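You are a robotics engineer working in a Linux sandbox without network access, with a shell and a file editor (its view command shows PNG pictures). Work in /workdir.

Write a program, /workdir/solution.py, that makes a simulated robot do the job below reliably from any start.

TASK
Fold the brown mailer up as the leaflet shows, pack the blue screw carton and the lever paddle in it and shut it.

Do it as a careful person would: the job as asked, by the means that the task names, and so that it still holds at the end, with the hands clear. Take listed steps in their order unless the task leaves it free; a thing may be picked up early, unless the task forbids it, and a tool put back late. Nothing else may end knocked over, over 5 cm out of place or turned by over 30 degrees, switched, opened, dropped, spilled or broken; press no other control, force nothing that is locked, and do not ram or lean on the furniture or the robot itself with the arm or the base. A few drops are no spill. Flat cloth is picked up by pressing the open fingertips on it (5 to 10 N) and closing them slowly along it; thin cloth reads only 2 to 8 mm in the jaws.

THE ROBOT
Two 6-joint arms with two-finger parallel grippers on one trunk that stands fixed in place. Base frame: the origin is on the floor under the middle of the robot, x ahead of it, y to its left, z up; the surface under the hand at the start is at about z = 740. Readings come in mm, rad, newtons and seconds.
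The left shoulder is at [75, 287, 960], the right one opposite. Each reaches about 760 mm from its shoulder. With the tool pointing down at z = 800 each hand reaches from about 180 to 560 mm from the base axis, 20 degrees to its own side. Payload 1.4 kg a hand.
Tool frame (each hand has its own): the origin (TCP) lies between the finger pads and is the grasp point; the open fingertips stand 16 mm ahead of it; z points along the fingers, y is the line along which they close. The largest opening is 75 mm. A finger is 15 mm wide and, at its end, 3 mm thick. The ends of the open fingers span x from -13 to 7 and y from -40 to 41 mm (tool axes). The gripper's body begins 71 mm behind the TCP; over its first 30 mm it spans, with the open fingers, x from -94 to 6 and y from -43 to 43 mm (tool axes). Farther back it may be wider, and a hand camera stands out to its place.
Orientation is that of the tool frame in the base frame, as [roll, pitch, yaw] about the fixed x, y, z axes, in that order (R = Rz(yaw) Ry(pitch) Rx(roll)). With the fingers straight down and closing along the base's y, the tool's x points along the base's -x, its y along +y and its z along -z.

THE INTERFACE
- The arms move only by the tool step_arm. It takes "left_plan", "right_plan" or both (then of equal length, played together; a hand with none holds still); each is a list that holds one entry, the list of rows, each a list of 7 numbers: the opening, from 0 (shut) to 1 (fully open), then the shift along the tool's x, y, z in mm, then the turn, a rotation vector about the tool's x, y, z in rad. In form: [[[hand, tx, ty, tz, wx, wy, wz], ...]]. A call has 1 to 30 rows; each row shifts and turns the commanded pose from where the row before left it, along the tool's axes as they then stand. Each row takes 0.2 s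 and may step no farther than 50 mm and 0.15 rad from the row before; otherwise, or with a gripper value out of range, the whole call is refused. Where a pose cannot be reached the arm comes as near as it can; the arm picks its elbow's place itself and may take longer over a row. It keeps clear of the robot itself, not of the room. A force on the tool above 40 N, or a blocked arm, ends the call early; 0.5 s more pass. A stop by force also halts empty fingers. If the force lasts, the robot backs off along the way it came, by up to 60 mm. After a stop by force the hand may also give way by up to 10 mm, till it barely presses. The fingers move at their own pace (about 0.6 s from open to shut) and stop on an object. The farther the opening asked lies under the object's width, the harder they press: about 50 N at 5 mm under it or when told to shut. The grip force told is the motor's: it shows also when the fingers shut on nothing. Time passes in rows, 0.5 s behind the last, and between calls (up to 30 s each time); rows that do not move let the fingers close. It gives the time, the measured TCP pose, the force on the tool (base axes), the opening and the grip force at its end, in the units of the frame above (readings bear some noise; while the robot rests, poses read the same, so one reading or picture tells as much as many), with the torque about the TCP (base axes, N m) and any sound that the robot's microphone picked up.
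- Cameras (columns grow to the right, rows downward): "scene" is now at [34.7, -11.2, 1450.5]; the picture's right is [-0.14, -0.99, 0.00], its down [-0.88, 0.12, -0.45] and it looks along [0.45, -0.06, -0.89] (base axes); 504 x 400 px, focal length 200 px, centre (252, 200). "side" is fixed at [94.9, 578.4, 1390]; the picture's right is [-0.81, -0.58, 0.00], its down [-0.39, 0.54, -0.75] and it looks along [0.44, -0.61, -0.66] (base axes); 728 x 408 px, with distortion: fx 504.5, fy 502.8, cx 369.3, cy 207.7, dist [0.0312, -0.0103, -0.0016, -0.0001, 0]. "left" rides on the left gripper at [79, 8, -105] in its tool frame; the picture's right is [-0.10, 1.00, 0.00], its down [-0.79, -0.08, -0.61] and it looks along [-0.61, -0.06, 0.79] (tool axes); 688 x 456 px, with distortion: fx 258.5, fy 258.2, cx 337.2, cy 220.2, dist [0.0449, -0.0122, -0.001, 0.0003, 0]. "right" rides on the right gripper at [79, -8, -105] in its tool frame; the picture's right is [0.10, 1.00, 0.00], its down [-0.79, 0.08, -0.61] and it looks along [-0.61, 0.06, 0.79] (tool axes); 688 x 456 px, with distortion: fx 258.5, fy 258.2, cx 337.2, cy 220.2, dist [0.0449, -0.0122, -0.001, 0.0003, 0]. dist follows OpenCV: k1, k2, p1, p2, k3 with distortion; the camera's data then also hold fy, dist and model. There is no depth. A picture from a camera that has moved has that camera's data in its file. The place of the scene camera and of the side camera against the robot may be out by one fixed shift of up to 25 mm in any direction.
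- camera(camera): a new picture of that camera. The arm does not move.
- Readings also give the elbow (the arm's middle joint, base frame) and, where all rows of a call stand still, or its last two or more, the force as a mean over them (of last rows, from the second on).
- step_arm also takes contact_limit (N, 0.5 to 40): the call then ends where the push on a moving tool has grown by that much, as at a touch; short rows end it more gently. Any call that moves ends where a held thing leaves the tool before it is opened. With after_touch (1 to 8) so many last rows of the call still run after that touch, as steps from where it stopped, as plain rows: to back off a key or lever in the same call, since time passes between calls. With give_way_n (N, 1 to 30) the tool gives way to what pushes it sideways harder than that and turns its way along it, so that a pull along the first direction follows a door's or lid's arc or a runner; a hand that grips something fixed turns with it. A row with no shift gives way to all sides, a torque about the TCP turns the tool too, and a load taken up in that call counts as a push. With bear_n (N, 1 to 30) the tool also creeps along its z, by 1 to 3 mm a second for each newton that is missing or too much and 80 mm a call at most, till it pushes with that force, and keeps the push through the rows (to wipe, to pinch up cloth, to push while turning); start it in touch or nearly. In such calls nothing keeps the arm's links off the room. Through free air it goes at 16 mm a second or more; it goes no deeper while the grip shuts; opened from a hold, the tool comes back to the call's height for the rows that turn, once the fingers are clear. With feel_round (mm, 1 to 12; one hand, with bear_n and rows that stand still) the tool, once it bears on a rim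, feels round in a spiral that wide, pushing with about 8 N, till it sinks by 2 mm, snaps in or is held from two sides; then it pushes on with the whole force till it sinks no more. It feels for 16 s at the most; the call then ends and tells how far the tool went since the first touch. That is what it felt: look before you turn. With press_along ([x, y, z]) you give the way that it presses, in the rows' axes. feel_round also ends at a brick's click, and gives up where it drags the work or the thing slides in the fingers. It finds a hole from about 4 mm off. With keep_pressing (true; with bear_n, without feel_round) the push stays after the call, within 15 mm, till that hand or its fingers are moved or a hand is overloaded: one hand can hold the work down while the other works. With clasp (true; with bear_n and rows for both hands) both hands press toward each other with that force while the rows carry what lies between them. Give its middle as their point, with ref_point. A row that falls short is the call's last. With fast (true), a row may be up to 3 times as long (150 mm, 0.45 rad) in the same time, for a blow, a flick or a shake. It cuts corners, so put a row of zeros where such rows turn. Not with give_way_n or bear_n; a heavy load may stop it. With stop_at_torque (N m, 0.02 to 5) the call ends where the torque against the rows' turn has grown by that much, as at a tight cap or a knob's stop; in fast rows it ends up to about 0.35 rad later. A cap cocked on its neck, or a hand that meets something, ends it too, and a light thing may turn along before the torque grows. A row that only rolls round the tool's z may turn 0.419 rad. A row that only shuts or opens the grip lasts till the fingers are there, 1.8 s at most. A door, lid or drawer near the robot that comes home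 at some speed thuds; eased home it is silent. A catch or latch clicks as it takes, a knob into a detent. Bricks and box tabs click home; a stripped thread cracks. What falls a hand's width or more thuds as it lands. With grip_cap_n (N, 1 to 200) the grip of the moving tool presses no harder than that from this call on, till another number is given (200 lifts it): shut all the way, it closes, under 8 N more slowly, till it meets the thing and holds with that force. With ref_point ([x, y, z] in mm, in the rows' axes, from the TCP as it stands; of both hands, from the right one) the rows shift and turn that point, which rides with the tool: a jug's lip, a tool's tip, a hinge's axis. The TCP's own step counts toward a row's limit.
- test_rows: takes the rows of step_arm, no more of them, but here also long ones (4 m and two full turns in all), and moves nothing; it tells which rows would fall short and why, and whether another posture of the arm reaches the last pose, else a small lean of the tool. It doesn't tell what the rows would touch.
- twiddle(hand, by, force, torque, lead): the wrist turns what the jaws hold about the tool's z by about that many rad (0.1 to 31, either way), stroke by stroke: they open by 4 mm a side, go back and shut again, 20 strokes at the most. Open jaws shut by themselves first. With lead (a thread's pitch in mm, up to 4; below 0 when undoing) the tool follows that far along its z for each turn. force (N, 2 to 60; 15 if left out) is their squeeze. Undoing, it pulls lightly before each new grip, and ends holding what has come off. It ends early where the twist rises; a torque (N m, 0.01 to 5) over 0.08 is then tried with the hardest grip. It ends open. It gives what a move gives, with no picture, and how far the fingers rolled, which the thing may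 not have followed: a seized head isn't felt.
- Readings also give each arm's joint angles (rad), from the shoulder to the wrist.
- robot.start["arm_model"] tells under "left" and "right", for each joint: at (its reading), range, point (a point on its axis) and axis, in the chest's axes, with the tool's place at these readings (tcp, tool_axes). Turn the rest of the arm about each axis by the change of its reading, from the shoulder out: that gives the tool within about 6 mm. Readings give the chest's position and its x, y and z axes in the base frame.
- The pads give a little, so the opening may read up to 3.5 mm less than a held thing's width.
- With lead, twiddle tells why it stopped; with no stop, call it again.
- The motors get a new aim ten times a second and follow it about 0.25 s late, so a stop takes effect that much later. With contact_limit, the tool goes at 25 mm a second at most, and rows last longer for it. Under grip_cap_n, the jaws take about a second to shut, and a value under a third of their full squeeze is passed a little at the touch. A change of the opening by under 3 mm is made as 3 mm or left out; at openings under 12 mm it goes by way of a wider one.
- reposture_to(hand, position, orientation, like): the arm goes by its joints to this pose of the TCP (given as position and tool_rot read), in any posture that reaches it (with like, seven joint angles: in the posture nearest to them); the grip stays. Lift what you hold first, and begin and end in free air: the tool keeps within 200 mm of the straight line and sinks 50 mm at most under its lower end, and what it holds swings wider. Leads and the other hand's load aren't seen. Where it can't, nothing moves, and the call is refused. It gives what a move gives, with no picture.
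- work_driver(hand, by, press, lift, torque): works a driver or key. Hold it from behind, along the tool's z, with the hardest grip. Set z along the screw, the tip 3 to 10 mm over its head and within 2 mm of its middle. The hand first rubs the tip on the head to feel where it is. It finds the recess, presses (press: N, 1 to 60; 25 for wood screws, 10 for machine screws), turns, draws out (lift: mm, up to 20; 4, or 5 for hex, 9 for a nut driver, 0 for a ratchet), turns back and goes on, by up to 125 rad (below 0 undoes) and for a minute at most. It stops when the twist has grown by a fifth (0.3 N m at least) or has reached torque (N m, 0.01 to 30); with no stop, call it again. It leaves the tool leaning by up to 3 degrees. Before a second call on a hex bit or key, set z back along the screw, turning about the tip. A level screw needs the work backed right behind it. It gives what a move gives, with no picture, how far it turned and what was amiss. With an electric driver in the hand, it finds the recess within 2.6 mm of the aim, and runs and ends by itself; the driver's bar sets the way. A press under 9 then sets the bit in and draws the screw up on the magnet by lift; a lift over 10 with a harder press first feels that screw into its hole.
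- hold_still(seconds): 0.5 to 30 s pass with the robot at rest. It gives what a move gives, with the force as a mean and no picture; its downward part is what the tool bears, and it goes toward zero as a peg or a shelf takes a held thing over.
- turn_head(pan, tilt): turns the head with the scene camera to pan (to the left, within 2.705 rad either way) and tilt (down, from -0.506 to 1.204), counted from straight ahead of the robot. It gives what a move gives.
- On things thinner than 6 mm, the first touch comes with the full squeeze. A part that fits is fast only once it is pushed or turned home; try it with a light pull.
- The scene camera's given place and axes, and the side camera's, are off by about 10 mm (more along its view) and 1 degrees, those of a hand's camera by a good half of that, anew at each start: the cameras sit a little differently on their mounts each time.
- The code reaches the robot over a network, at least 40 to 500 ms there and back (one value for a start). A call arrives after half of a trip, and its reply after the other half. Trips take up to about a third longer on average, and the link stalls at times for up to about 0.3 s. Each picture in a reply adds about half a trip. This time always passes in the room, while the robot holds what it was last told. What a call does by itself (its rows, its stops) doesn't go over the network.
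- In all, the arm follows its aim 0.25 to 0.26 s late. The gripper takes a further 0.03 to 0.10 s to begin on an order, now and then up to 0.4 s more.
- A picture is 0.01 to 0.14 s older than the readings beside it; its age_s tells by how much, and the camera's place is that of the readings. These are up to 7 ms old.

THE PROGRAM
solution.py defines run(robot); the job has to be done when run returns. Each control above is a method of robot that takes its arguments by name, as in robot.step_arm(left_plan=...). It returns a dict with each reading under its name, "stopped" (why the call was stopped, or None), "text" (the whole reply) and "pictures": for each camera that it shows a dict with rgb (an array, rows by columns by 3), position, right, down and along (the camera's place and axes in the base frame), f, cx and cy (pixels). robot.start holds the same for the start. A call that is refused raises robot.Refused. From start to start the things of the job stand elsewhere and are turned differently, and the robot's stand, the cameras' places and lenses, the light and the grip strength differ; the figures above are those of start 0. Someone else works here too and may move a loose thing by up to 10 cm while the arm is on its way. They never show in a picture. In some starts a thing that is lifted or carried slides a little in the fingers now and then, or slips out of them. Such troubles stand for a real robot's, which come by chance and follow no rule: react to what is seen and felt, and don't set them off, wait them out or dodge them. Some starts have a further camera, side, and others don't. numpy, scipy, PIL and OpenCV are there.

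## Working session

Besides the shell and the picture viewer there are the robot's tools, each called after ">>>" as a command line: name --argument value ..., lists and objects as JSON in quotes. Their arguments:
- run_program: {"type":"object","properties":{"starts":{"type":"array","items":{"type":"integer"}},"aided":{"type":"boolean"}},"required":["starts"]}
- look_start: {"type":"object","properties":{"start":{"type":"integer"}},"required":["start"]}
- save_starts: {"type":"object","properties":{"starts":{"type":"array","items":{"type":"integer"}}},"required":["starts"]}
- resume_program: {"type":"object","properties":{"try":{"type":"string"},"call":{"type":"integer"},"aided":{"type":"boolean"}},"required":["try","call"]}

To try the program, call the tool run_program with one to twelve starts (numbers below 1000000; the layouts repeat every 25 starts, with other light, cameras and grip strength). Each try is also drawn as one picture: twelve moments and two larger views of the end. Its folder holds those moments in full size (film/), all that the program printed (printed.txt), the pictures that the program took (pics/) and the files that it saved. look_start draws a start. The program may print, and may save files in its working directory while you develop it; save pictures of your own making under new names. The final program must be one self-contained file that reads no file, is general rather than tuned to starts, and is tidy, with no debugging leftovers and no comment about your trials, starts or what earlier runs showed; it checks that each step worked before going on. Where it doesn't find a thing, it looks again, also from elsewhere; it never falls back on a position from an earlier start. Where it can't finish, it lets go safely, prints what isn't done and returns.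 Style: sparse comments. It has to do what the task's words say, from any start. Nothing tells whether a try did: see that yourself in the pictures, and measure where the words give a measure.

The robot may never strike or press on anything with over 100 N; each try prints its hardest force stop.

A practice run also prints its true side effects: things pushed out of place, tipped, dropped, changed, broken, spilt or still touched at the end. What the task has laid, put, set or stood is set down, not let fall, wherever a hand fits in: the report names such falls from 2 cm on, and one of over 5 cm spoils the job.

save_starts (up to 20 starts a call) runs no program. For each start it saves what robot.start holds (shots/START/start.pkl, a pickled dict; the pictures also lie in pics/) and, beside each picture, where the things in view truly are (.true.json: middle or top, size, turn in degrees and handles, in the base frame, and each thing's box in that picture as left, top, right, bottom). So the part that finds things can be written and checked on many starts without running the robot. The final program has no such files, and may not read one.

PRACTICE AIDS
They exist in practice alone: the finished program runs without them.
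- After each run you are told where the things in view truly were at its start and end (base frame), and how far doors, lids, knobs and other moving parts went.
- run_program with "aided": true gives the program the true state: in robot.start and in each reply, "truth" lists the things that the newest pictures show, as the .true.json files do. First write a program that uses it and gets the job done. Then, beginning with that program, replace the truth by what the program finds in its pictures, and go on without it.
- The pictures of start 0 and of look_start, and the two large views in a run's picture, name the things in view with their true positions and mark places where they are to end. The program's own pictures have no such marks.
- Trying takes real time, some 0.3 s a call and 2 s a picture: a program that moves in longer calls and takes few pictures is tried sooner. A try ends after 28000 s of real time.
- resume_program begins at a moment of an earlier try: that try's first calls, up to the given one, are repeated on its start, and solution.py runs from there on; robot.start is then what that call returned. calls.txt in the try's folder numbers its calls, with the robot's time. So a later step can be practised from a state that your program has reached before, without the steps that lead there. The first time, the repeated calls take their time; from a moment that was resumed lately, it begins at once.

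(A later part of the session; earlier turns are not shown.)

```bash
cd /workdir; cat dev/p4_hands.py; sed -n 1,430p dev/p5_job.py
```

```text
# ---------------------------------------------------------------- what the hands do with card

def down(force):
    return np.array([0, 0, -float(force), 0, 0, 0])


class Fork:
    """Poses of a hand whose jaws open across a crease: u runs along the flat flap, z out of the card."""

    def __init__(self, arm, frame, way=None, pitch=0):
        self.arm, self.frame, self.pitch = arm, frame, pitch
        self.floor = CARD / 2 + 5.5 * abs(np.sin(np.radians(pitch)))
        self.way = way or (1 if wrap(yaw_of(frame) - arm.bearing(frame[:3, 3])) < 0 else -1)
        self.force = arm.strength(self(0, 0, 0, 70), 25)

    def __call__(self, u, z, lean=0, width=0, pitch=None, along=0):
        """The inner fingertip at (u, z); lean points the fingers outward."""
        a = np.radians(lean)
        spot = [u + width / 2 * np.cos(a), self.way * along, z + width / 2 * np.sin(a)]
        return self.frame @ pose(spot, facing(90 * self.way, self.pitch if pitch is None else pitch, -self.way * lean))

    def weight(self, T, downward, inward, offset):
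        """A push, in shares of the full one, that acts that far toward the inner finger."""
        force = -self.force * (downward * UP + inward * self.frame[:3, 0])
        return np.r_[force, np.cross(T[:3, 1] * self.way * offset, force)]


class Hands(Scout):
    slips = 0  # strokes in a row that have lost a flat flap

    def rise(self, arm, height=70):
        self.follow({arm: [arm.near(raised(arm.tip(), z)) for z in (0, 4, 15, 40, height)]})

    def pinch(self, arm, force, what, least=0.8, most=9):
        """Shuts the jaws, and tells by their opening that the thing is between them."""
        self.jaws({arm: 0}, grip_cap_n=force)
        dbg('pinched ' + what, arm, None)
        if DRY[0]: arm.opening = least + 2
        if not least < arm.opening < most:
            raise Failed(f"the jaws missed the {what}")

    def hold(self, arm, T, force=30):
        """Pins the card to the table with the shut fingers."""
        self.travel({arm: raised(T, 70)}, grips={arm: [0]}, grip_cap_n=200)
        self.move({arm: raised(T, 7)}, step=18, free=False)
        self.follow({arm: [raised(T, h) for h in (4, 1, 0, 0)]}, push={arm: [down(f) for f in (0, 3, 7, 10)]})
        self.bear(arm, arm.strength(T, force))

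    def release(self, arm, height=60):
        arm.press = 0
        self.follow({arm: [arm.near(raised(arm.tip(), z)) for z in (0, 6, 16, min(35, height), height)]}, push={arm: [down(f) for f in (8, 0, 0, 0, 0)]})

    def unhand(self, arm, opening):
        """Stops pressing and opens the jaws."""
        arm.press = 0
        T = arm.tip()
        self.follow({arm: [T] * 4 + [raised(T, 1)] * 2}, grips={arm: [arm.grip] * 3 + [opening]})

    def let_go(self, arm, opening=0.35, height=70):
        self.unhand(arm, opening)
        self.rise(arm, height)

    def lift(self, arm, fork, length, tops):
        """Squeezes a flat flap from crease to edge and tips it up, stroke by stroke; tells whether the last one held it."""
        u, before = max(-8, length - 70), self.box
        self.travel({arm: raised(fork(u, fork.floor, -2.3, 75), 70)}, grips={arm: [1]}, grip_cap_n=200)
        if self.observe() > 25:
            raise Failed("the mailer has been moved")
        fork.frame = self.box @ inv(before) @ fork.frame
        note('lift', fork.pitch, fork.force)
        fork = self.plant(arm, fork, u)
        for top in tops:
            self.squeeze(arm, fork, length - u - 2)
            if DRY[0]: arm.opening = 64
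            before, after = arm.opening, self.stroke(arm, fork, top)
            self.slips = (self.slips + 1) * (after < before - 11 and before > 63)
            if after < 47:  # the flap stands steep between the jaws
                break
        self.rise(arm, 95)
        return after > before - 11

    def plant(self, arm, fork, u):
        """Stands the open fingers astride a flap with the weight on the inner one, just behind the crease."""
        T = aim = fork(u, fork.floor, -2.3, 75)
        for again in (True, True, False):
            self.move({arm: raised(aim, 6)}, step=15, free=False, exact=1.5)
            self.follow({arm: [raised(aim, h) for h in (3, 0, 0)]}, push={arm: [fork.weight(T, f, 0, 0) for f in (0.05, 0.25, 0.55)]})
            for _ in range(2):
                self.follow({arm: [arm.tip()]}, push={arm: fork.weight(T, 1, 0.1, 22)})
            drift = (arm.tip() - T)[:3, 3] * [1, 1, 0]
            note('plant', arm.name, fork.frame[:3, :3].T @ (arm.tip() - T)[:3, 3])
            if not again or abs(drift @ fork.frame[:3, 0]) < 3.5:
                break
            self.release(arm, 16)
            aim = pose(-drift) @ aim
        return Fork(arm, arm.tip() @ inv(T) @ fork.frame @ pose([u, 0, 0]), fork.way, fork.pitch)

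    def squeeze(self, arm, fork, width):
        """Shuts the jaws on the flap's edge; where the outer finger passes over it, tilts the hand further."""
        for lean in np.array([-2.5, -4.5, -6.5]) - 1.7 * (self.slips % 3):
            T = fork(0, fork.floor, lean, width)
            self.follow({arm: [T]}, push={arm: fork.weight(T, 1, 0.14, 0.3 * width)}, grips={arm: [0]}, grip_cap_n=0.44 * fork.force, rest=3)
            note('squeeze', lean, arm.opening)
            if arm.opening > 40 or DRY[0]:
                return
            self.spread(arm, fork, 0, lean - 2)
        raise Failed("the jaws slip over the flap's edge")

    def spread(self, arm, fork, lean, end):
        """Opens the jaws and rolls the hand from lean to end, all on the inner fingertip."""
        widths = np.r_[np.linspace(arm.opening, 75, 2 + int((75 - arm.opening) / 20))[1:], 75]
        path = [fork(0, fork.floor, lean, w) for w in widths] + [fork(0, fork.floor, a, 75) for a in np.linspace(lean, end, 2 + int(lean / 7))[1:]]
        self.follow({arm: path}, push={arm: [fork.weight(T, 0.85, 0, 30) for T in path]}, grips={arm: widths / 75}, grip_cap_n=200)

    def stroke(self, arm, fork, top):
        """Tips a squeezed flap up by rolling the hand over the inner finger, lets go and rolls back; gives its last width."""
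        width = arm.opening
        path = [fork(0, fork.floor, a, width) for a in [0, 4, 9, *np.linspace(15, top, 2 + int((top - 15) / 7))]]
        self.follow({arm: path}, push={arm: [fork.weight(T, 1, 0.16, width / 2) for T in path]}, grips={arm: [(width - 14) / 75]})
        dbg('stroke', arm, fork.frame)
        width = arm.opening
        self.spread(arm, fork, top, -2.3)
        return width

    def sweep(self, arm, crease, stations, orient, stiffness, step=14, rest=1):
        """Pushes a flap round its crease; a station is (place along the crease, angle, radius).

        orient is the hand's orientation, or one for each station.
        """
        turns = [pose(R=R) for R in np.broadcast_to(orient, (len(stations), 3, 3))]
        path, pushes = [], []
        for a, b, A, B in zip(stations, stations[1:], turns, turns[1:]):
            length = max(abs(b[0] - a[0]), np.radians(abs(b[1] - a[1])) * b[2], abs(b[2] - a[2]))
            count = 1 + int(max(length / step, gap(A, B)[1] / 0.12))
            rub = 0.3 * np.clip((b[2] - a[2]) / 10, -1, 1)
            for t in np.arange(1, count + 1) / count:
                along, angle, radius = np.add(a, t * np.subtract(b, a))
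                c, s = np.cos(np.radians(angle)), np.sin(np.radians(angle))
                path.append(pose(apply(crease, [radius * c, along, radius * s]), between(A, B, t)[:3, :3]))
                force = stiffness * np.clip(10 + angle, 0, 29 + 0.4 * angle) / radius * (b[1] > a[1])
                pushes.append(crease[:3, :3] @ [-s + rub * c, 0, c + rub * s] * force)
        self.follow({arm: path}, push={arm: pushes}, rest=rest)

    def polar(self, arm, crease):
        x, _, z = apply(inv(crease), arm.tip()[:3, 3])
        return np.degrees(np.arctan2(z, x)) % 360, np.hypot(x, z)

    def flatten(self, arm, crease, goal=163):
        """Bears down on a wall that leans over the floor, so that it springs back no further than upright."""
        for share in (0.7, 1, 1, 1, 1):
            angle = np.radians(self.polar(arm, crease)[0])
            way = crease[:3, :3] @ [-np.sin(angle), 0, np.cos(angle)]
            self.follow({arm: [arm.tip()]}, push={arm: share * arm.strength(arm.tip(), 26) * way}, rest=2)
            dbg(f'flatten {np.round(self.polar(arm, crease))}', arm, crease)
            if self.polar(arm, crease)[0] > goal:
                break

    def trace(self, forks, stations, step=12, **options):
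        """Takes the inner fingertips through stations: a fork's six numbers, then the push along u and z."""
        rows = []
        for a, b in zip(stations, stations[1:]):
            change = np.subtract(b, a)
            count = 1 + int(max(np.abs(change[:6]) / [step, step, 7, 16, 7, step]))
            rows += [a + change * k / count for k in range(1, count + 1)]
        self.follow({fork.arm: [fork(*row[:6]) for row in rows] for fork in forks},
                    push={fork.arm: [fork.frame[:3, :3] @ [row[6], 0, row[7]] for row in rows] for fork in forks},
                    grips={fork.arm: [row[3] / 75 for row in rows] for fork in forks}, **options)


# ---------------------------------------------------------------- front and back walls

class Walls(Hands):
    lifts = 0

    def turned(self, side):
        """Where the mailer lies while its long walls are folded: the lid toward that side."""
        return flat(max(370, self.edge + 62), -80 * side, -90 + 85 * side)

    def square(self):
        """Where the mailer lies for the rest of the job: the lid away from the robot."""
        return flat(max(396, self.edge + 70), 0, -90)

    def lid_side(self):
        return 1 if wrap(yaw_of(self.box) + 90) > 0 else -1

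    def front_forks(self, pitches):
        return [(arm, Fork(arm, self.hinge("front", along), way, pitch))
                for pitch in pitches for along in (-28, 28, -60, 60) for arm in self.arms for way in (1, -1)]

    def lifters(self):
        """The hands and forks that can lift the front wall where it lies."""
        for arm, fork in self.front_forks((0, 8, 16)):
            poses = raised(fork(-5, 3, 0, 75), 95), fork(-12, 3, -3, 60), fork(5, 3, 46, 75), fork(-12, 3, 46, 20)
            if fork.force > 24 and all(arm.reaches(T, 32) for T in poses) and arm.strength(fork(0, 3, 42, 62)) > 18:
                yield arm, fork

    def strokes(self, goals):
        """Ways to push the blank by its edge, best first: the fingertip's track and where the blank ends."""
        found, limit = [], max(self.edge + 430, apply(self.box, EDGE_POINTS)[:, 0].max() + 3)
        items = np.array([place[:3, 3] for place in self.places.values()])
        for x, y, way, s, skew in ((*edge, s, skew) for edge in PUSH_EDGES for s in (1, -1) for skew in (-25, 0, 25)):
            point, inward = np.array([s * x, y, 0]), about(UP, way)[0] * [s, -1, 0]
            force, lever = about(UP, skew) @ inward, point - BALANCE
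            spin = np.cross(lever, force) / GYRATION ** 2
            scale = 10 / np.linalg.norm(force + np.cross(spin, lever))
            step = pose(BALANCE) @ pose(force * scale, turn(spin * scale)) @ pose(-BALANCE)
            box, track = self.box, [apply(self.box, point - d * inward) for d in (17, 10, 3)]
            for _ in range(16):
                box = box @ step
                outline = apply(box, EDGE_POINTS[::3])
                track = track + [apply(box, point - 3 * inward)]
                if outline[:, 0].max() > limit or np.linalg.norm(outline[:, None] - items, axis=-1).min() < 50:
                    break
                if min(spot[0] for spot in track) > self.edge + 30 and apply(box, BALANCE)[0] > self.edge + 60:
                    found.append((min(moved(box, goal) + 80 * gap(box, goal)[1] for goal in goals), track, box))
        return [stroke[1:] for stroke in sorted(found, key=lambda stroke: stroke[0])]

    def shove(self, goals):
        """Slides the flat blank toward one of the goals with a fingertip on the table behind its edge."""
        for track, box in self.strokes(goals):
            arm, way = self.arm_at(np.sign(track[0][1] + track[-1][1])), unit(track[-1] - track[0])
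            tries = (pose(R=about(UP, arm.bearing(track[0])) @ facing(0, lean)) for lean in (0, 10, 20, 30))
            T = next((T for T in tries if T[:3, 2] @ way < 0.15 and all(
                arm.reaches(pose(spot) @ T) for spot in (track[0] + 70 * UP, track[-1], track[-1] + 70 * UP))), None)
            if T is not None:
                break
        else:
            raise Failed("no hand can move the mailer")
        path = [pose(spot - 3 * UP) @ T for spot in track]
        note('shove', arm.name, apply(inv(self.box), track[2]), track[0], track[-1], T[:3, 2], '->', box[:2, 3], wrap(yaw_of(box) + 90))
        self.travel({arm: raised(path[0], 70)}, grips={arm: [0]})
        if self.observe() < 6:
            self.move({arm: raised(path[0], 10)}, step=18, free=False, exact=2)
            self.follow({arm: [raised(path[0], h) for h in (7, 4, 1, 0)]}, push={arm: [down(f) for f in (0, 2, 5, 8)]})
            push = 7 * way - 7 * UP
            for k in range(0, len(path) + 3, 4):
                self.follow({arm: (path + path[-1:] * 3)[k:k + 4]}, push={arm: push}, rest=2)
                dbg(f'shoved {push}', arm, None)
                push = push + np.clip(0.15 * (arm.goal - arm.tip())[:3, 3], -3, 3) * [1, 1, 0]
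            self.box = box
        self.rise(arm)
        self.park(arm)
        self.observe()

    def draw_near(self):
        """Moves the blank until a hand can lift its front wall."""
        s, turned = self.lid_side(), abs(wrap(yaw_of(self.box) + 90))
        if not any(self.lifters()):
            self.shove([flat(max(390, self.edge + 75), y * s, -90 + s * np.clip(turned, *span))
                        for y, span in ((90, (55, 80)), (-55, (100, 125)))])
        return any(self.lifters())

    def stand_front(self):
        """Lifts the front wall far enough to serve as a handle."""
        angle = self.angles.get("front", 0)
        if angle < HANDLE and self.draw_near():
            self.slack.add("front")
            choices = list(self.lifters())
            self.lifts += 1
            self.lift(*choices[(self.lifts - 1) % len(choices)], 64.9, (32, 42, 40, 38) if angle < 15 else (42, 38))
            self.park()
            self.angles["front"] = 38
            self.observe({"front": 25})
        return self.angles.get("front", 0) >= HANDLE

    def astride_front(self, fork, width):
        """Where jaws of this width have the leaning front wall between them."""
        rest = np.radians(min(self.angles["front"], 90))
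        depth = min(65 * np.sin(rest) - 12, 36)
        angle = max(rest, np.arctan2(depth, width - CARD))
        z, play = 20 * np.sin(rest) + 45 * np.sin(angle) - depth, width - CARD - depth / np.tan(angle)
        return fork(z / np.tan(angle) - CARD / 2 - min(0.6 * play, 20), z, 0, width)
< truncated lines 275-306 >
...rame), arm.tip()[:3, 3])[2], 0, CARD)
        self.follow({arm: [raised(B @ grip, 3) for B in way[:reach]] + [way[reach - 1] @ grip]}, rest=2)
        dbg('brought', arm, None)
        self.box = way[reach - 1] @ recoil
        self.let_go(arm, 0.7, 80)
        self.park(arm)
        self.observe({"front": 15})
        return moved(self.box, goal) < 25

    def turn_sideways(self):
        return self.bring(self.turned(self.lid_side()))

    def turn_square(self):
        return self.bring(self.square())

    def lift_tuck(self):
        s = self.lid_side()
        arm = self.arm_at(s)
        self.slack.add("tuck")
        self.lift(arm, Fork(arm, self.hinge("tuck", -20 * s), -s), 58.4, (35, 38))
        self.angles["tuck"] = 25
        return True

    def raise_back(self):
        """A finger goes in under the tuck flap, swings lid and back wall over and flattens the wall on the floor."""
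        s = self.lid_side()
        arm, holder = self.arm_at(s), self.arm_at(-s)
        self.hold(holder, self.slant([-10 * s, -20, 4], 0, 24, -90 * s))
        self.observe()

        def finger(y, z, lean):
            return self.slant([-10 * s, y, z], 180, lean, -90 * s)

        crease, low, steep = self.hinge("back"), finger(0, 0, 55)[:3, :3], finger(0, 0, 48)[:3, :3]
        self.travel({arm: finger(315, 75, 55)}, grips={arm: [0]})
        self.move({arm: finger(305, 6, 55)}, step=15, free=False)
        self.move({arm: finger(270, 5, 55)}, step=8, free=False)
        self.slack |= {"back", "lid", ("back ear", 1), ("back ear", -1)}
        self.sweep(arm, crease, [(10 * s, *station) for station in BACK_RISE], low, 3)
        dbg('up', arm, crease)
        self.sweep(arm, crease, [(10 * s, *station) for station in BACK_OVER], [low] + [steep] * 3, 4.8, step=8)
        self.flatten(arm, crease)
        self.sweep(arm, crease, [(10 * s, 150, 55), (10 * s, 60, 55)], steep, 0)
        self.release(holder, 90)
        self.move({arm: [finger(200, 50, 48), arm.above(finger(240, 0, 20), 230)]}, step=35)
        self.park()
        self.angles.update({"back": 80, "lid": -28, ("back ear", 1): -34, ("back ear", -1): -34})
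        self.observe({"back": 25, "lid": 20, "tuck": 15, ("back ear", 1): 15, ("back ear", -1): 15})
        return self.angles["back"] > 72

    def raise_front(self):
        s = self.lid_side()
        arm, holder = self.arm_at(-s), self.arm_at(s)
        spot, start = self.at(-55 * s, 22, 4, -90 * s, 10), self.slant([40 * s, -135, 35], 0, 52, -90 * s)
        self.travel({holder: [holder.above(spot, h) for h in (250, 170, 100)]})
        self.hold(holder, spot)
        self.travel({arm: raised(start, 70)}, grips={arm: [0]})
        self.move({arm: start}, step=20)
        crease, orient = self.hinge("front"), start[:3, :3]
        self.slack |= {("front ear", 1), ("front ear", -1)}
        self.sweep(arm, crease, [(40 * s, 24, 78), (40 * s, 36, 58), (40 * s, 100, 56)], orient, 3.5)
        self.sweep(arm, crease, [(40 * s, 100, 56), (40 * s, 150, 56)], orient, 4.5)
        self.flatten(arm, crease)
        self.sweep(arm, crease, [(40 * s, 160, 56), (40 * s, 75, 58), (40 * s, 60, 90)], orient, 0)
        self.release(holder, 90)
        self.move({holder: holder.above(spot, 250)})
        self.park()
        self.angles.update({"front": 85, ("front ear", 1): -34, ("front ear", -1): -34})
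        self.observe({"front": 20, "back": 8, "lid": 8, ("front ear", 1): 15, ("front ear", -1): 15})
        return self.angles["front"] > 74


# Where the blank's right half can be pushed: a point on its edge and the way into the card.
PUSH_EDGES = [(200, 52.5, -90), (200, -52.5, 90), (227.5, 0, 180), (141, -86, 180), (141, 86, 180), (50, -121.4, 90), (108, -118, 90),
              (138, 187, 180), (116, 211.5, -109), (77, 256, 180), (35, 289.5, -90)]
BALANCE, GYRATION = np.array([0, 57, 0]), 145
HANDLE = 26  # degrees from which the jaws get round the front wall


# The finger's way round the back wall's crease: angle and radius. It eases off before it slides inward, or the lid would buckle.
BACK_RISE = [(1, 213), (8, 205), (20, 200), (35, 196), (55, 192), (75, 188), (100, 183), (77, 180), (74, 120), (77, 58), (100, 50)]
BACK_OVER = [(100, 50), (125, 55), (140, 55), (165, 55)]


# ---------------------------------------------------------------- ears and side walls

class Sides(Walls):
    def steady(self, arm):
        """One hand pins the floor on its own side, clear of walls and lid."""
        s = -arm.side
        T = self.slant([s * 30, -19, 4], s * 60, 28, s * 22)
        self.travel({arm: [raised(arm.goal, max(0, TABLE + 110 - arm.goal[2, 3])), raised(T, 110)]}, grips={arm: [0]})
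        self.hold(arm, T)

    def fold_ear(self, arm, s):
        """Swings a back ear flat against its wall; s is 1 on the right."""
        x, z = np.array([s, 0, 0]), np.array([0, -1, 0])
        crease = self.box @ pose([s * 90, HALF_DEPTH, CARD / 2], about([1, 0, 0], -BACK_SAG) @ np.c_[x, np.cross(z, x), z])
        for k, (retreat, path) in enumerate(EAR_PATHS):
            stations = [(s * height, angle, radius) for height, angle, radius, *_ in path]
            poses = [arm.eased(pose(apply(crease, about([0, -1, 0], angle) @ [radius, along, 0]),
                                    self.slant([0, 0, 0], s * azimuth, lean, s * heading)[:3, :3]))
                     for (along, angle, radius), (*_, azimuth, lean, heading) in zip(stations, path)]
            turns = [T[:3, :3] for T in poses]
            outside = pose(poses[0][:3, 3] + self.box[:3, :3] @ [s * 50, 0, 0], turns[0])
            if k == 0:
                self.travel({arm: arm.above(outside, 85)}, grips={arm: [0]})
            self.move({arm: [arm.above(outside, 40), poses[0]]}, step=22)
            dbg('start', arm, crease)
            self.sweep(arm, crease, stations, turns, 0.8, step=9, rest=2)
            dbg('end', arm, crease)
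            if retreat:
                back = [(along, angle, radius + 6) for along, angle, radius in stations[:-retreat - 1:-1]]
                self.sweep(arm, crease, back, turns[:-retreat - 1:-1], 0, step=20, rest=0)
            self.follow({arm: [arm.tip() @ pose([0, 0, -d]) for d in (12, 35, 65)]}, rest=0)
        dbg('back', arm, crease)

    def turn_ear(self, arm, s):
        """Takes a front ear between the nearly shut jaws, turns it in beyond square and leaves it square."""
        def fork(angle, radius, pitch, aside=0, height=41, sag=6):
            wall = self.box @ pose([s * 90, -HALF_DEPTH, CARD / 2], about([1, 0, 0], sag) @ about(UP, 90 - s * (90 - angle)))
            return wall @ pose([radius, s * aside, height], facing(0, pitch))

        start = fork(12, 24, -16, -24, sag=2)
        self.travel({arm: raised(start, 55)}, grips={arm: [0.72]})
        self.move({arm: start}, step=18, free=False, exact=3)
        dbg('start', arm, None)
        path = [fork(12, r, -16, aside, sag=3) for r, aside in ((27, -21), (30, -17), (33, -12), (35, -7), (36, -4))]
        self.follow({arm: path}, grips={arm: [0.6, 0.45, 0.3, 0.16, 0.06]}, rest=2)
        dbg('caught', arm, None)
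        pitch = lambda angle: np.interp(angle, (12, 60, 110, 158), (-16, 4, 18, 24))
        self.follow({arm: [fork(a, 36 + a / 27, pitch(a)) for a in np.linspace(12, 163, 21)]}, rest=2)
        dbg('turned', arm, None)
        self.follow({arm: [fork(a, 40, 22, sag=sag) for a, sag in zip(np.linspace(148, 96, 6), np.linspace(6, 0, 6))]})
        self.pinch(arm, 14, "front ear")
        self.follow({arm: [arm.tip()]}, grips={arm: [0.3]})
        self.rise(arm, height=70)

    def right_wall(self, arm, f, sag):
        """Takes the front or back wall by the ear on this hand's side and turns it upright."""
        s = -arm.side
        hinge = self.box @ pose([0, f * HALF_DEPTH, CARD / 2])
        grip = inv(hinge) @ self.at(s * 90, f * 27, 33, 0, 24 + 6 * f)
        path = [hinge @ pose(R=about([1, 0, 0], -f * a)) @ grip for a in np.linspace(sag, -6, 3 + int(sag / 5))]
        self.travel({arm: raised(path[0], 55)}, grips={arm: [0.45]})
        self.move({arm: path[0]}, step=18, free=False)
        self.pinch(arm, 14, "ear")
        self.follow({arm: path[1:]}, push={arm: self.box[:3, :3] @ [0, -1.5 * f, -3]}, rest=2)
        dbg('righted', arm, None)

    def lift_side(self, arm):
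        """Bends the side flap's end up, so that a finger gets under it."""
        s = -arm.side
        inner, enough = ("inner", s), 11
        for tops in ((28, 30), (30,), (30,), ()):
            if self.angles.get(inner, 0) > enough:
                return
            if not tops:
                raise Failed("the side flap stays flat")
            held = self.lift(arm, Fork(arm, self.hinge(inner, -30 * s), s, 14), 65.3, tops)
            self.slack.add(inner)
            self.angles[inner], enough = 12, 9 if held else 11
            self.observe({inner: 12})

    def lay_side(self, arm):
        """Presses the side flap's end down again where it stands too steep for a finger to lift the flap by it."""
        s = -arm.side
        outer, rim, inner = (self.angles.get((name, s), 0) for name in ("outer", "rim", "inner"))
        if outer < 15 and rim + inner > 36:
            fork = Fork(arm, self.hinge(("outer", s)), s)
            start = fork(45, 48, 0, 0, 20)
            self.travel({arm: raised(start, 50)}, grips={arm: [0]})
            self.move({arm: [start, fork(98, 38, 0, 0, 20), fork(112, 16, 0, 0, 20), fork(114, 1, 0, 0, 20)]}, step=9, free=False)
            self.bear(arm, 8)
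            self.release(arm, 85)

    def roll_side(self, arm):
        """Stands the outer wall up and turns the inner wall over it into the mailer."""
        s = -arm.side
        self.lay_side(arm)
        fork = Fork(arm, self.hinge(("outer", s)), s)
        start = fork(*SCOOP[0][:6])
        self.travel({arm: raised(start, 85)}, grips={arm: [0]})
        self.move({arm: start}, step=15, free=False)
        half_rolled = {("outer", s): 60, ("rim", s): 45, ("inner", s): 70}
        self.angles.update(half_rolled)
        self.slack |= set(half_rolled)
        self.trace([fork], SCOOP)
        dbg('over', arm, fork.frame)
        if apply(inv(fork.frame), arm.tip()[:3, 3])[0] > 2:
            raise Failed("the side flap does not bend over")
        self.trace([fork], SCOOP[-1:] + CURL, rest=2)
        dbg('in', arm, fork.frame)
        for load in RIM_LOADS:
            self.press_rim(arm, fork, *load)
        return fork

    def press_rim(self, arm, fork, weight, inward, tips, lean=None, **options):
        """Bears on the side wall's rim with the rail behind the fingers, while the fingertips push or roll outward."""
        T, outward = arm.tip(), fork.frame[:3, 0]
        R = (T if lean is None else fork(0, 0, lean, 0, 50))[:3, :3]
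        T = pose(apply(T, RAIL) - R @ RAIL - 2.5 * UP + 0.2 * (tips - inward) * outward, R)
        force = -weight * UP - inward * outward
        self.follow({arm: [T]}, push={arm: np.r_[force + tips * outward, np.cross(R @ RAIL, force)]}, rest=2, **options)
        dbg(f'press {weight} {inward} {tips} {lean} lean {self.lean_of(arm, fork):.0f}', arm, fork.frame)

    def lean_of(self, arm, fork):
        u, _, z = fork.frame[:3, :3].T @ arm.tip()[:3, 2]
        return np.degrees(np.arctan2(u, -z))

    def latch(self, arm, fork):
        """The jaws draw the tabs over their slots and slacken, and the rim is pressed down until the tabs click."""
        s, clicks = -arm.side, self.clicks
        for _ in range(5):
            u, _, z = apply(inv(fork.frame), arm.tip()[:3, 3])
            wide, lean = max(arm.opening, 26), self.lean_of(arm, fork)
            self.trace([fork], [(u - wide / 2, z - wide / 2 * np.sin(np.radians(lean)), lean, wide, 49, 33, 0, -8),
                                (u - wide / 2, max(z + 5, 21), 0, wide, 47, 33, 0, 0), (-10, max(z + 3, 19), 0, 14, 46, 31, 0, 0)],
                       step=6, grip_cap_n=200)
            self.pinch(arm, 200, "side wall", 4, 20)
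            for load in LATCH_LOADS:
                if self.clicks == clicks:
                    self.press_rim(arm, fork, *load, grip_cap_n=2)
            if self.clicks > clicks:
                self.press_rim(arm, fork, *LATCH_LOADS[-1], grip_cap_n=2)
                fixed = {"back": 90, "front": 89, ("back ear", s): 90, ("front ear", s): 90, ("outer", s): 89.6, ("rim", s): 86, ("inner", s): 93}
                self.angles.update(fixed)
                self.slack -= set(fixed)
                return
        raise Failed("the tabs do not click home")

    def slide(self, arm, place):
        """Slides the mailer to this place by the part that the hand holds."""
        if moved(self.box, place) > 10:
            goal = place @ inv(self.box) @ arm.goal
            self.move({arm: [raised(arm.goal, 2), raised(goal, 2), goal]}, step=8, free=False, rest=2)
            self.box = place
            dbg('slid', arm, None)

    def clamp_side(self, arm):
        """Takes the finished side wall between the jaws and holds the mailer down by it."""
        s = -arm.side
        T = self.at(s * 89.5, 0, 30, 0, 24)
        self.travel({arm: [raised(arm.goal, max(0, TABLE + 100 - arm.goal[2, 3])), raised(T, 70)]}, grips={arm: [0.5]}, grip_cap_n=200)
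        self.move({arm: T}, step=18, free=False)
        self.pinch(arm, 25, "side wall", 4, 18)
        self.slide(arm, self.square())
        self.bear(arm, 16)

    def fold_ears(self, arm):
        s, holder = -arm.side, self.arm_at(-arm.side)
        back, front = ("back ear", s), ("front ear", s)
        self.steady(holder)
        self.observe({"back": 8, "lid": 8})
        if self.angles[back] < 50:
            self.fold_ear(arm, s)
            self.angles[back] = 70
            self.observe({"back": 12, back: 35})
        if self.angles[front] < 50:
            self.turn_ear(arm, s)
            self.angles[front] = 82
        self.release(holder, 110)
        self.park()
        self.observe({"back": 12, "lid": 8, back: 20})
        return self.angles[back] > 50

    def close_right(self):
        arm, holder = self.right, self.left
        fresh = ("outer", 1) not in self.angles
        if fresh:
            self.steady(holder)
            self.lift_side(arm)
            self.release(holder, 110)
        self.right_wall(holder, 1, np.clip(90 - self.angles["back"], 4, 40))
        self.jaws({holder: 0}, grip_cap_n=30)
        self.bear(holder, 16)
        self.angles["back"] = 90
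        self.observe({"back": 8})
        if fresh:
            self.right_wall(arm, -1, 6)
            self.let_go(arm)
            self.observe()
        fork = self.roll_side(arm)
        self.unhand(holder, 0.25)  # a back wall that leans in keeps the rim up
        self.latch(arm, fork)
        self.let_go(arm, 0.55, 90)
        self.rise(holder, 90)
        self.observe()
        return True

    def close_left(self):
        arm, holder = self.left, self.right
        self.clamp_side(holder)
        self.observe()
```

```bash
cd /workdir; sed -n 430,860p dev/p5_job.py
```

```text
        self.observe()
        self.lift_side(arm)
        self.latch(arm, self.roll_side(arm))
        self.let_go(arm, 0.55, 90)
        self.let_go(holder, 0.55, 90)
        self.park()
        self.observe({"lid": 10, "tuck": 10})
        return True


BACK_SAG = 14  # degrees by which the back wall leans outward

# For each stroke at a back ear: how many stations to go back by, then stations of the fingertip's height, angle and radius
# with the azimuth, lean and heading of the fingers.
EAR_PATHS = [
    (0, [(15, -66, 64, 95, 44, -10), (15, -46, 36, 95, 44, -10), (17, -12, 28, 95, 46, -12), (22, 32, 25, 88, 50, -18),
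         (27, 76, 26, 78, 53, -24)]),
    (4, [(28, 6, 56, 88, 50, 88), (28, 22, 33, 88, 50, 88), (28, 60, 26, 85, 50, 85), (26, 90, 26, 75, 50, 80),
         (22, 118, 26, 60, 50, 75), (18, 140, 27, 50, 48, 75), (15, 158, 29, 42, 46, 68)]),
]

# The inner fingertip's way round a side wall's crease: u, z, lean, jaw width, pitch, along, push along u and z.
SCOOP = [(160, 8, -52, 0, 20, 10, 0, 0), (148, 3, -52, 0, 20, 10, -0.3, -0.6), (124, 3, -52, 0, 20, 10, -0.8, -0.6),
         (108, 3, -52, 0, 20, 10, -0.8, 0), (86, 3, -52, 0, 20, 10, -1, 0), (77, 17, -52, 0, 22, 10, -0.5, 1.2),
         (65, 44, -46, 0, 30, 15, -0.8, 1.1), (42, 73, -40, 0, 38, 22, -1.3, 0.7), (42, 73, -40, 64, 38, 22, -1.3, 0.7),
         (-4, 86, -44, 64, 42, 27, -2, 0), (-24, 85, -35, 60, 46, 30, -2, -1.2), (-38, 75, -25, 52, 48, 30, -1, -2.2)]
CURL = [(-39, 55, -22, 50, 49, 31, -0.5, -2.5), (-40, 34, -21, 50, 50, 33, -0.5, -2)]
RAIL = np.array([4, 0, -87])
# Loads on the rim: down, inward, outward at the fingertips, and the fingers' lean.
RIM_LOADS = [(12, 3, 0, -21), (18, 8, 0, -18), (20, 12, 0, -15), (20, 12, 0, -14)]
LATCH_LOADS = [(8, 0, 0), (16, 2, 2), (23, 5, 3)]


# ---------------------------------------------------------------- the two items

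class Packer(Sides):
    taken = None
    berth = 18  # mm of extra room between a grasping hand and the robot's platform

    def grasp_pose(self, arm, item, place, choices):
        """How this hand takes the item across its width, or None; a choice is a skew, a pitch and a roll."""
        for skew, pitch, roll in choices:
            for flip in sorted((0, 180), key=lambda a: abs(wrap(yaw_of(place) + a - arm.bearing(place[:3, 3])))):
                toward = np.sign(wrap(arm.bearing(place[:3, 3]) - yaw_of(place) - flip))
                T = place @ pose([item.hold, 0, 5 + 0.3 * roll], facing(flip + toward * skew, pitch, toward * roll))
                if arm.reaches(T, self.berth) and arm.reaches(raised(T, 25), self.berth):
                    return T

    def pick(self, item, place, choices):
        """Looks again from just above the item and takes it; gives the hand and its pose in the item's frame."""
        arm = self.arm_at(np.sign(place[1, 3]))
        for _ in range(4):
            T = self.grasp_pose(arm, item, place, choices)
            if T is None:
                raise Failed(f"the {item.name} is out of reach")
            in_view = T @ pose([-110 * max(0, T[2, 0]), 0, 0])
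            self.travel({arm: arm.above(in_view, 80)}, grips={arm: [1]}, grip_cap_n=200)
            before, (x, y) = place, place[:2, 3]
            place = search_item(self.look(arm), item, (x - 110, x + 110), (y - 110, y + 110))
            if place is None:
                self.phantoms.append(before)
                raise Failed(f"the {item.name} is no longer where it was")
            if gap(before, place)[0] < 14:
                break
        T = self.grasp_pose(arm, item, place, choices)
        if T is None:
            raise Failed(f"the {item.name} is out of reach")
        try:
            self.move({arm: raised(T, 24)}, step=18, exact=2.5)
            self.move({arm: T}, step=8, free=False)
        except Stopped as stop:
            self.berth += 10 * stop.short
            raise
        self.pinch(arm, item.squeeze, item.name, 12, item.width + 12)
        self.taken = arm, T
        return arm, inv(place) @ arm.tip()

    def carry(self, arm, poses):
        if arm.goal[2, 3] < TABLE + 20:
            self.move({arm: raised(arm.goal, 18)}, step=9, free=False, carrying=True)
        self.travel({arm: poses}, carrying=True)

    def put(self, arm, T, over):
        """Carries the held item low through the poses in over, sets it down at T and lets go."""
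        self.carry(arm, over)
        self.move({arm: raised(T, 25)}, step=18, free=False, exact=3, carrying=True)
        self.follow({arm: [raised(T, h) for h in (17, 10, 5, 2, 0)]}, rest=2)
        dbg('set', arm, None)
        self.taken = None
        self.let_go(arm, min(1, (arm.opening + 14) / 75), 95)

    def put_back(self):
        """Returns an item that is still in the jaws to where it was taken from."""
        if self.taken:
            (arm, T), self.taken = self.taken, None
            self.jaws({arm: 0})
            if arm.opening > 12:
                clear = [arm.above(arm.goal, 95), arm.above(T, 95)] if gap(arm.goal, self.box)[0] < 170 else []
                self.put(arm, T, clear + [raised(T, 28)])

    def swept(self):
        """Points of the table that the mailer or the hands will pass over while it is folded."""
        turned, square = self.turned(self.lid_side()), self.square()
        body = EDGE_POINTS[EDGE_POINTS[:, 1] < 130]
        shares = np.linspace(0, 1, 10)
        return np.concatenate([apply(between(self.box, turned, t), EDGE_POINTS[::3]) for t in shares]
                              + [apply(between(turned, square, t), body[::3]) for t in shares]
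                              + [square[:3, 3] + np.mgrid[-70:81:15, -300:301:15, 0:1].reshape(3, -1).T])

    def clear_away(self, item):
        """Moves an item that lies in the way, or is awkward to reach, to the side."""
        place, swept = self.find_item(item), self.swept()
        side = np.sign(place[1, 3])

        def room(P):
            return np.linalg.norm(swept - P[:3, 3], axis=1).min()

        def handy(P, least):
            return room(P) > least and abs(P[1, 3]) > 300 and self.grasp_pose(self.arm_at(side), item, P, PLAIN) is not None

        if handy(place, 55):
            return True
        spots = [flat(x, side * y, 0) for x in np.arange(max(330, self.edge + 70), self.edge + 400, 20)
                 for y in np.arange(min(460, self.sides[side] - 65), 250, -20)]
        spot = next(P for P in sorted(spots, key=lambda P: (-min(room(P), 75), np.hypot(P[0, 3] - 400, abs(P[1, 3]) - 460))) if handy(P, 0))
        arm, grip = self.pick(item, place, PLAIN + SLANTED)
        goals = [spot @ pose(R=about(UP, a)) @ grip for a in range(0, 360, 15)]
        goal = min(filter(arm.reaches, goals), key=lambda G: abs(yaw_of(G @ inv(pose(R=facing())))))
        self.put(arm, goal, [raised(goal, 28)])
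        return handy(self.find_item(item), 50)

    def pack(self, item):
        least = self.empty.setdefault(item.name, self.filled()) + 260
        if self.filled() < least:
            place = self.find_item(item)
            if gap(place, self.box)[0] < 70:
                return True
            if self.grasp_pose(self.arm_at(np.sign(place[1, 3])), item, place, PLAIN) is None:
                self.clear_away(item)
                place = self.find_item(item)
            arm, grip = self.pick(item, place, PLAIN)
            slot = min((pose([item.slot, 13, CARD], about(UP, a)) @ grip for a in (90, -90)),
                       key=lambda G: gap(self.box @ G, self.at(0, 0, 0))[1])

            def beside(distance, height):
                return self.box @ pose([-arm.side * distance, -10, height], slot[:3, :3])

            # The hand turns well away from the standing lid.
            outward = max(0, 330 - arm.side * (arm.goal[1, 3] - self.box[1, 3]))
            self.carry(arm, [arm.near(pose([0, arm.side * outward, 18]) @ arm.goal), beside(320, 28)])
            self.observe()
            self.put(arm, self.box @ slot, [beside(200, 28), beside(200, 90), raised(self.box @ slot, 85)])
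            self.park(arm)
            self.observe()
        return self.filled() > least

    def filled(self):
        """How much of the mailer's floor is covered by something other than card (mm²)."""
        x, y = self.box[:2, 3]
        view = TopView(self.scene(), TABLE + 18, (x - 100, x + 100), (y - 100, y + 100), 2)
        inside = np.all(np.abs(apply(inv(self.box), view.points)[..., :2]) < (76, 48), -1)
        area = 4 * (inside & (view.tone < -0.25)).sum()
        note('filled', area)
        return area


PLAIN = [(0, pitch, roll) for pitch in (30, 20) for roll in (0, 6, 12)]
SLANTED = [(0, 8, 12), (15, 32, 12), (0, 42, 12), (15, 42, 15), (30, 42, 15), (0, 0, 0), (0, -14, 0), (0, -25, 0), (0, -34, 0), (20, -30, 0)]


# ---------------------------------------------------------------- the lid

class Job(Packer):
    def wing_fork(self, arm, along, pitch):
        s = -arm.side
        return Fork(arm, self.hinge(("wing", s), s * along), s, pitch)

    def take_lid(self, arm):
        """Pinches the lid and its flat wing from the side, which stands the lid upright."""
        self.angles["lid"] = 0
        fork = self.wing_fork(arm, -28, -20)
        self.travel({arm: arm.near(fork(76, 16, -90, 75, along=10))}, grips={arm: [1]}, grip_cap_n=200)
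        self.move({arm: fork(-17, 16, -90, 75)}, step=18, exact=2.5)
        dbg('astride', arm, fork.frame)
        widths = (66, 57, 48, 39, 30, 21, 12)
        self.follow({arm: [fork(-17, min(16, w / 2), -90, w) for w in widths]}, grips={arm: [w / 75 for w in widths]}, rest=0)
        self.pinch(arm, 30, "lid")
        self.slide(arm, self.square())
        arm.grasp = inv(self.lid()) @ arm.tip()

    def lid(self, angle=None):
        return self.box @ folded(self.angles if angle is None else {"back": 90, "lid": angle})["lid"]

    def swing_lid(self, arms, angle, weight=8):
        """Turns the lid to this angle by the hands that hold it."""
        steps = np.linspace(self.angles["lid"], angle, 3 + int(abs(angle - self.angles["lid"]) / 6))[1:]
        self.follow({arm: [self.lid(a) @ arm.grasp for a in steps] for arm in arms}, push={arm: down(weight) for arm in arms}, rest=2)
        self.angles = {**self.angles, "lid": angle}
        dbg('swung', arms[0], None)

    def fold_flap(self, arm, crease, start, end, stiffness, wing=None):
        """One finger pushes a flap of the lid round its crease, while the other passes behind the lid."""
        def station(angle, radius, width=56, push=1.0):
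            c, s = np.cos(np.radians(angle)), np.sin(np.radians(angle))
            force = push * np.clip(20 + angle, 0, 29 + 0.4 * angle) * stiffness / radius
            return radius * c, radius * s, np.interp(angle, (0, 100), (-78, -90)), width, crease.pitch, 0, -s * force, c * force

        angle, radius, push = start - 26, 47, 1.0
        first = station(angle, radius, push=0)
        outside = crease(first[0] + 34, *first[1:4])
        self.travel({arm: [arm.near(outside @ pose([0, 0, -30])), outside]}, grips={arm: [56 / 75]}, grip_cap_n=200)
        self.move({arm: crease(*first[:4])}, step=18, exact=2.5)
        for _ in range(9):
            goal = min(angle + 34, end)
            self.trace([crease], [station(angle, radius, push=push), station(goal, np.interp(goal, (0, 120), (46, 36)), push=push)], step=9)
            if wing:  # the mailer twists under the push
                self.angles[wing], local = goal, inv(self.box) @ crease.frame
                self.observe({wing: 15})
                crease.frame = self.box @ local
            u, _, z = apply(inv(crease.frame), arm.tip()[:3, 3]) + [0, 0, 28]
            before, angle, radius = angle, np.degrees(np.arctan2(z, u)), np.hypot(u, z)
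            dbg(f'arc {angle:.0f} {radius:.0f} {push:.1f}', arm, crease.frame)
            push += 0.4 * (angle < before + 16)
            if goal == end and angle > end - 12:
                return station(angle, radius)
        raise Failed("a flap of the lid does not fold")

    def fold_tuck(self, arm):
        crease = Fork(arm, self.hinge("tuck", -25), 1, 20)
        self.fold_flap(arm, crease, 22, 118, 2.5)
        self.leave_flap(arm, crease, 56)

    def fold_wing(self, arm, along):
        """Folds this hand's wing well in and keeps it between the jaws, against the lid."""
        crease = self.wing_fork(arm, along, -17)
        self.flatten_wings([crease], self.fold_flap(arm, crease, 0, 118, 1.7, ("wing", -arm.side)))

    def flatten_wings(self, forks, *stations):
        self.trace(forks, [*stations, (-21, 28, -90, 31, -17, 0, -1.5, -1), (-24, 16, -90, 18, -17, 0, -1, 0),
                           (-24, 7, -90, 9, -17, 0, 0, 0)], step=8)
        for fork in forks:
            self.pinch(fork.arm, 22, "folded wing", 3.3, 12)
            fork.arm.grasp = inv(self.lid()) @ fork.arm.goal
            self.angles["wing", -fork.arm.side] = 172

    def leave_wing(self, arm, width=30):
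        self.leave_flap(arm, self.wing_fork(arm, 0, -17), width)
        self.angles["wing", -arm.side] = WING_REST

    def take_wings(self):
        """Takes the lid again by both folded wings at once, so that the two pushes cancel."""
        self.angles.update({("wing", 1): WING_REST, ("wing", -1): WING_REST})
        self.observe({"lid": 15, "tuck": 10})
        forks, start = [self.wing_fork(arm, 4, -17) for arm in self.arms], (50, 27, -90, 50, -17, 0, 0, 0)
        self.travel({fork.arm: [fork.arm.near(fork(u, *start[1:6])) for u in (90, 50)] for fork in forks},
                    grips={arm: [50 / 75] for arm in self.arms}, grip_cap_n=200)
        dbg('beside', self.left, forks[0].frame)
        self.flatten_wings(forks, start, (0, 27, -90, 50, -17, 0, -1, 0), (-14, 28, -90, 44, -17, 0, -2.5, -0.5))
        self.bear(self.left, 8)
        self.leave_wing(self.right)
        self.park(self.right)

    def ridge(self, arm, elevation):
        return Fork(arm, self.lid(90 - elevation) @ CREASES["tuck"][0] @ pose([0, -30, 0]), 1, 15)

    def far_place(self):
        """As far off as the right hand reaches over the lid: nearer, the left wrist could not follow the lid down."""
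        over = inv(self.box) @ self.ridge(self.right, 47)(*RIDGE[0][:6])
        near_enough = (x for x in range(475, 440, -3) if self.right.solve(flat(x + 3, -6, -88) @ over, self.right.links())[1] < 5)
        return flat(next(near_enough, 440), 0, -93)

    def shut_lid(self, arm, holder):
        """Leads the tuck flap in behind the front wall and presses the lid home."""
        crease = self.ridge(arm, 47)
        T = crease(*RIDGE[0][:6])
        self.travel({arm: [arm.near(arm.goal @ pose([0, 0, -30])), arm.eased(self.slant([150, 0, 200], 70, 45, 90)), arm.near(T @ pose([0, 0, -35]))]},
                    grips={arm: [RIDGE[0][3] / 75]}, grip_cap_n=200)
        self.move({arm: T}, step=15, exact=2)
        dbg('astride', arm, crease.frame)
        self.trace([crease], RIDGE[:3], step=8)
        dbg('ridge', arm, crease.frame)
        self.trace([crease], RIDGE[2:], step=8, rest=2)
        dbg('ridge', arm, crease.frame)
        elevations = [e for e in range(44, 24, -3) if holder.reaches(self.lid(90 - e) @ holder.grasp)] or [47]
        forks = [self.ridge(arm, e) for e in elevations]
        self.follow({arm: [fork(*RIDGE[-1][:6]) for fork in forks], holder: [self.lid(90 - e) @ holder.grasp for e in elevations]},
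                    push={arm: [-4 * fork.frame[:3, 0] - 1.5 * UP for fork in forks], holder: -4 * UP})
        self.angles["lid"] = 90 - elevations[-1]
        dbg(f'lowered {elevations[-1]}', holder, None)
        self.leave_wing(holder, 17)
        self.travel({holder: [holder.near(holder.goal @ pose([0, 0, -30])), self.parked(holder)]})
        dbg('holder gone', arm, None)
        self.follow({arm: [self.ridge(arm, e)(*RIDGE[-1][:6]) for e in range(elevations[-1] - 2, 17, -3)]}, push={arm: down(2.5)})
        dbg('entered', arm, None)
        T = arm.tip()
        finger = np.array([0, np.sign(T[:3, 1] @ self.box[:3, 1]), 0])
        spot, upright = apply(T, finger * arm.opening / 2), self.at(0, 0, 0, 90, 15, -6)

        def on_finger(rows):
            path, pushes = [], []
            for place, width, share, weight in rows:
                R = between(T, upright, share)[:3, :3]
                force = -weight * (UP + 0.3 * (place[2] > TABLE + 72) * self.box[:3, 1])
                path.append(pose(place - R @ finger * width / 2, R))
                pushes.append(np.r_[force, np.cross(R @ finger * width / 2, force)])
            self.follow({arm: path}, push={arm: pushes}, grips={arm: [row[1] / 75 for row in rows]})
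            dbg(f'on finger {np.round(apply(inv(self.box), apply(arm.tip(), finger * arm.opening / 2)))} {np.round(apply(inv(self.box), place))}', arm, None)

        on_finger([(spot, w, share, 3.5) for w, share in ((38, 0.12), (41, 0.27), (44, 0.42), (47, 0.56))])
        on_finger([(spot, w, share, 3.5) for w, share in ((52, 0.7), (58, 0.85), (64, 1), (70, 1))])
        home = spot - 4 * self.box[:3, 1] + (TABLE + 70 - spot[2]) * UP
        on_finger([(spot + (home - spot) * t, 70, 1, 5 + 3 * t) for t in (0.25, 0.5, 0.75, 1)])
        for force in (10, 18):
            T = raised(arm.tip(), -2)
            self.follow({arm: [T]}, push={arm: np.r_[-force * UP, np.cross(T[:3, :3] @ finger * 35, -force * UP)]}, rest=2)
            dbg('press', arm, None)
        self.release(arm, 70)

    def leave_flap(self, arm, fork, width=30):
        arm.press, arm.grasp = 0, None
        T = arm.tip()
        self.follow({arm: [T] * 3}, grips={arm: [arm.grip, width / 75]}, grip_cap_n=200)
        self.follow({arm: [pose(T[:3, 3] + d * fork.frame[:3, 0], T[:3, :3]) for d in (6, 14, 24, 36, 50, 70)]})
        dbg('left', arm, fork.frame)

    def fold_lid_flaps(self):
        """Leaves the lid half shut in the left hand, with tuck flap and wings folded."""
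        left, right = self.arms
        again = self.angles.get(("wing", -1), 0) > 100
        if again:
            self.take_wings()
        else:
            self.take_lid(left)
        self.swing_lid([left], 25)
        left.press = 10
        self.observe()
        self.fold_tuck(right)
        self.move({right: right.eased(self.slant([170, 20, 200], 80, 45, 90))})
        self.angles["tuck"] = 65
        if not again:
            self.swing_lid([left], -4)
            self.bear(left, 14)
            self.observe()
            self.fold_wing(right, -18)
            self.bear(right, 14)
            self.leave_flap(left, self.wing_fork(left, -28, -20))
            self.observe()
            self.fold_wing(left, 4)
            self.leave_wing(right)
        self.slide(left, self.far_place())
        self.observe()
        self.swing_lid([left], 43, 6)
        self.observe()
        return True

    def lid_angle(self):
        """Measures the lid from the side, where a gap shows best."""
        arm = self.right
        self.travel({arm: [arm.above(arm.goal, 200), arm.eased(self.at(300, -30, 160, 70, 30))]}, grips={arm: [1]})
        self.observe({"lid": 12, "tuck": 10}, [arm])
        return self.angles["lid"]

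    def close(self):
        arm = self.right
        if self.angles["lid"] < 72:
            if self.left.opening > 12:
                self.fold_lid_flaps()
            self.shut_lid(arm, self.left)
            self.angles.update({"lid": 88, "tuck": 88})
        else:
            self.hold(arm, self.at(0, -30, 68, 0, 15), 20)
            self.release(arm, 70)
        shut = self.lid_angle() > 85.5
        self.park()
        return shut

    def let_all_go(self):
        with suppress(Failed):
            self.put_back()
        for arm in sorted(self.arms, key=lambda arm: arm.press):
            with suppress(Failed):
                if arm.grasp is not None:  # rising would drag the lid along
                    self.leave_flap(arm, self.wing_fork(arm, 0, -17))
                self.let_go(arm, min(1, arm.opening / 75 + 0.4), 110)
        for arm in self.arms:
            with suppress(Failed):
                self.park(arm)

    def ensure(self, what, step, *arguments):
        """Does a step again until it tells that it has worked."""
        for _ in range(5):
            mark(self, what)
            try:
                if step(*arguments):
                    return
            except Failed as error:
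                note('FAILED', what, error)
                self.let_all_go()
                if self.eye is not None:
                    with suppress(Failed):
                        self.observe(dict.fromkeys(self.slack, 15))
        raise Failed(f"could not {what}")

    def steps(self):
        """The job in its order: what each step is called, what does it, and with what."""
        items = (CARTON, PADDLE)
        make_room = [(f"move the {item.name} aside", self.clear_away, item) for item in items] + [("move the mailer within reach", self.draw_near)]
        return [
            ("find the flat mailer", self.find_blank),
            ("calibrate the arms", self.calibrate),
            *make_room * 2,
            ("lift the front wall", self.stand_front),
            ("turn the mailer sideways", self.turn_sideways),
            ("lift the tuck flap", self.lift_tuck),
            ("raise the back wall", self.raise_back),
            ("raise the front wall", self.raise_front),
            ("turn the mailer square", self.turn_square),
            *((f"fold the {arm.name} ears", self.fold_ears, arm) for arm in self.arms),
            ("roll the right side", self.close_right),
            ("roll the left side", self.close_left),
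            *((f"pack the {item.name}", self.pack, item) for item in items),
            ("fold the wings and the tuck flap", self.fold_lid_flaps),
            ("shut the lid", self.close),
        ]


WING_REST = 103  # degrees that a wing springs back to once it has been folded flat

# The same for the front fingertip round the tuck flap's crease, with the other fingertip ending on the lid.
RIDGE = [(32, 33, -136, 60, 15, 0, 0, 0), (16, 42, -136, 64, 15, 0, -1, 0.5), (1, 42, -134, 61, 15, 0, -3, 0),
         (-12, 38, -129, 50, 15, 0, -4.5, -0.5), (-22, 31, -123, 38, 15, 0, -4.5, 0.5)]
```

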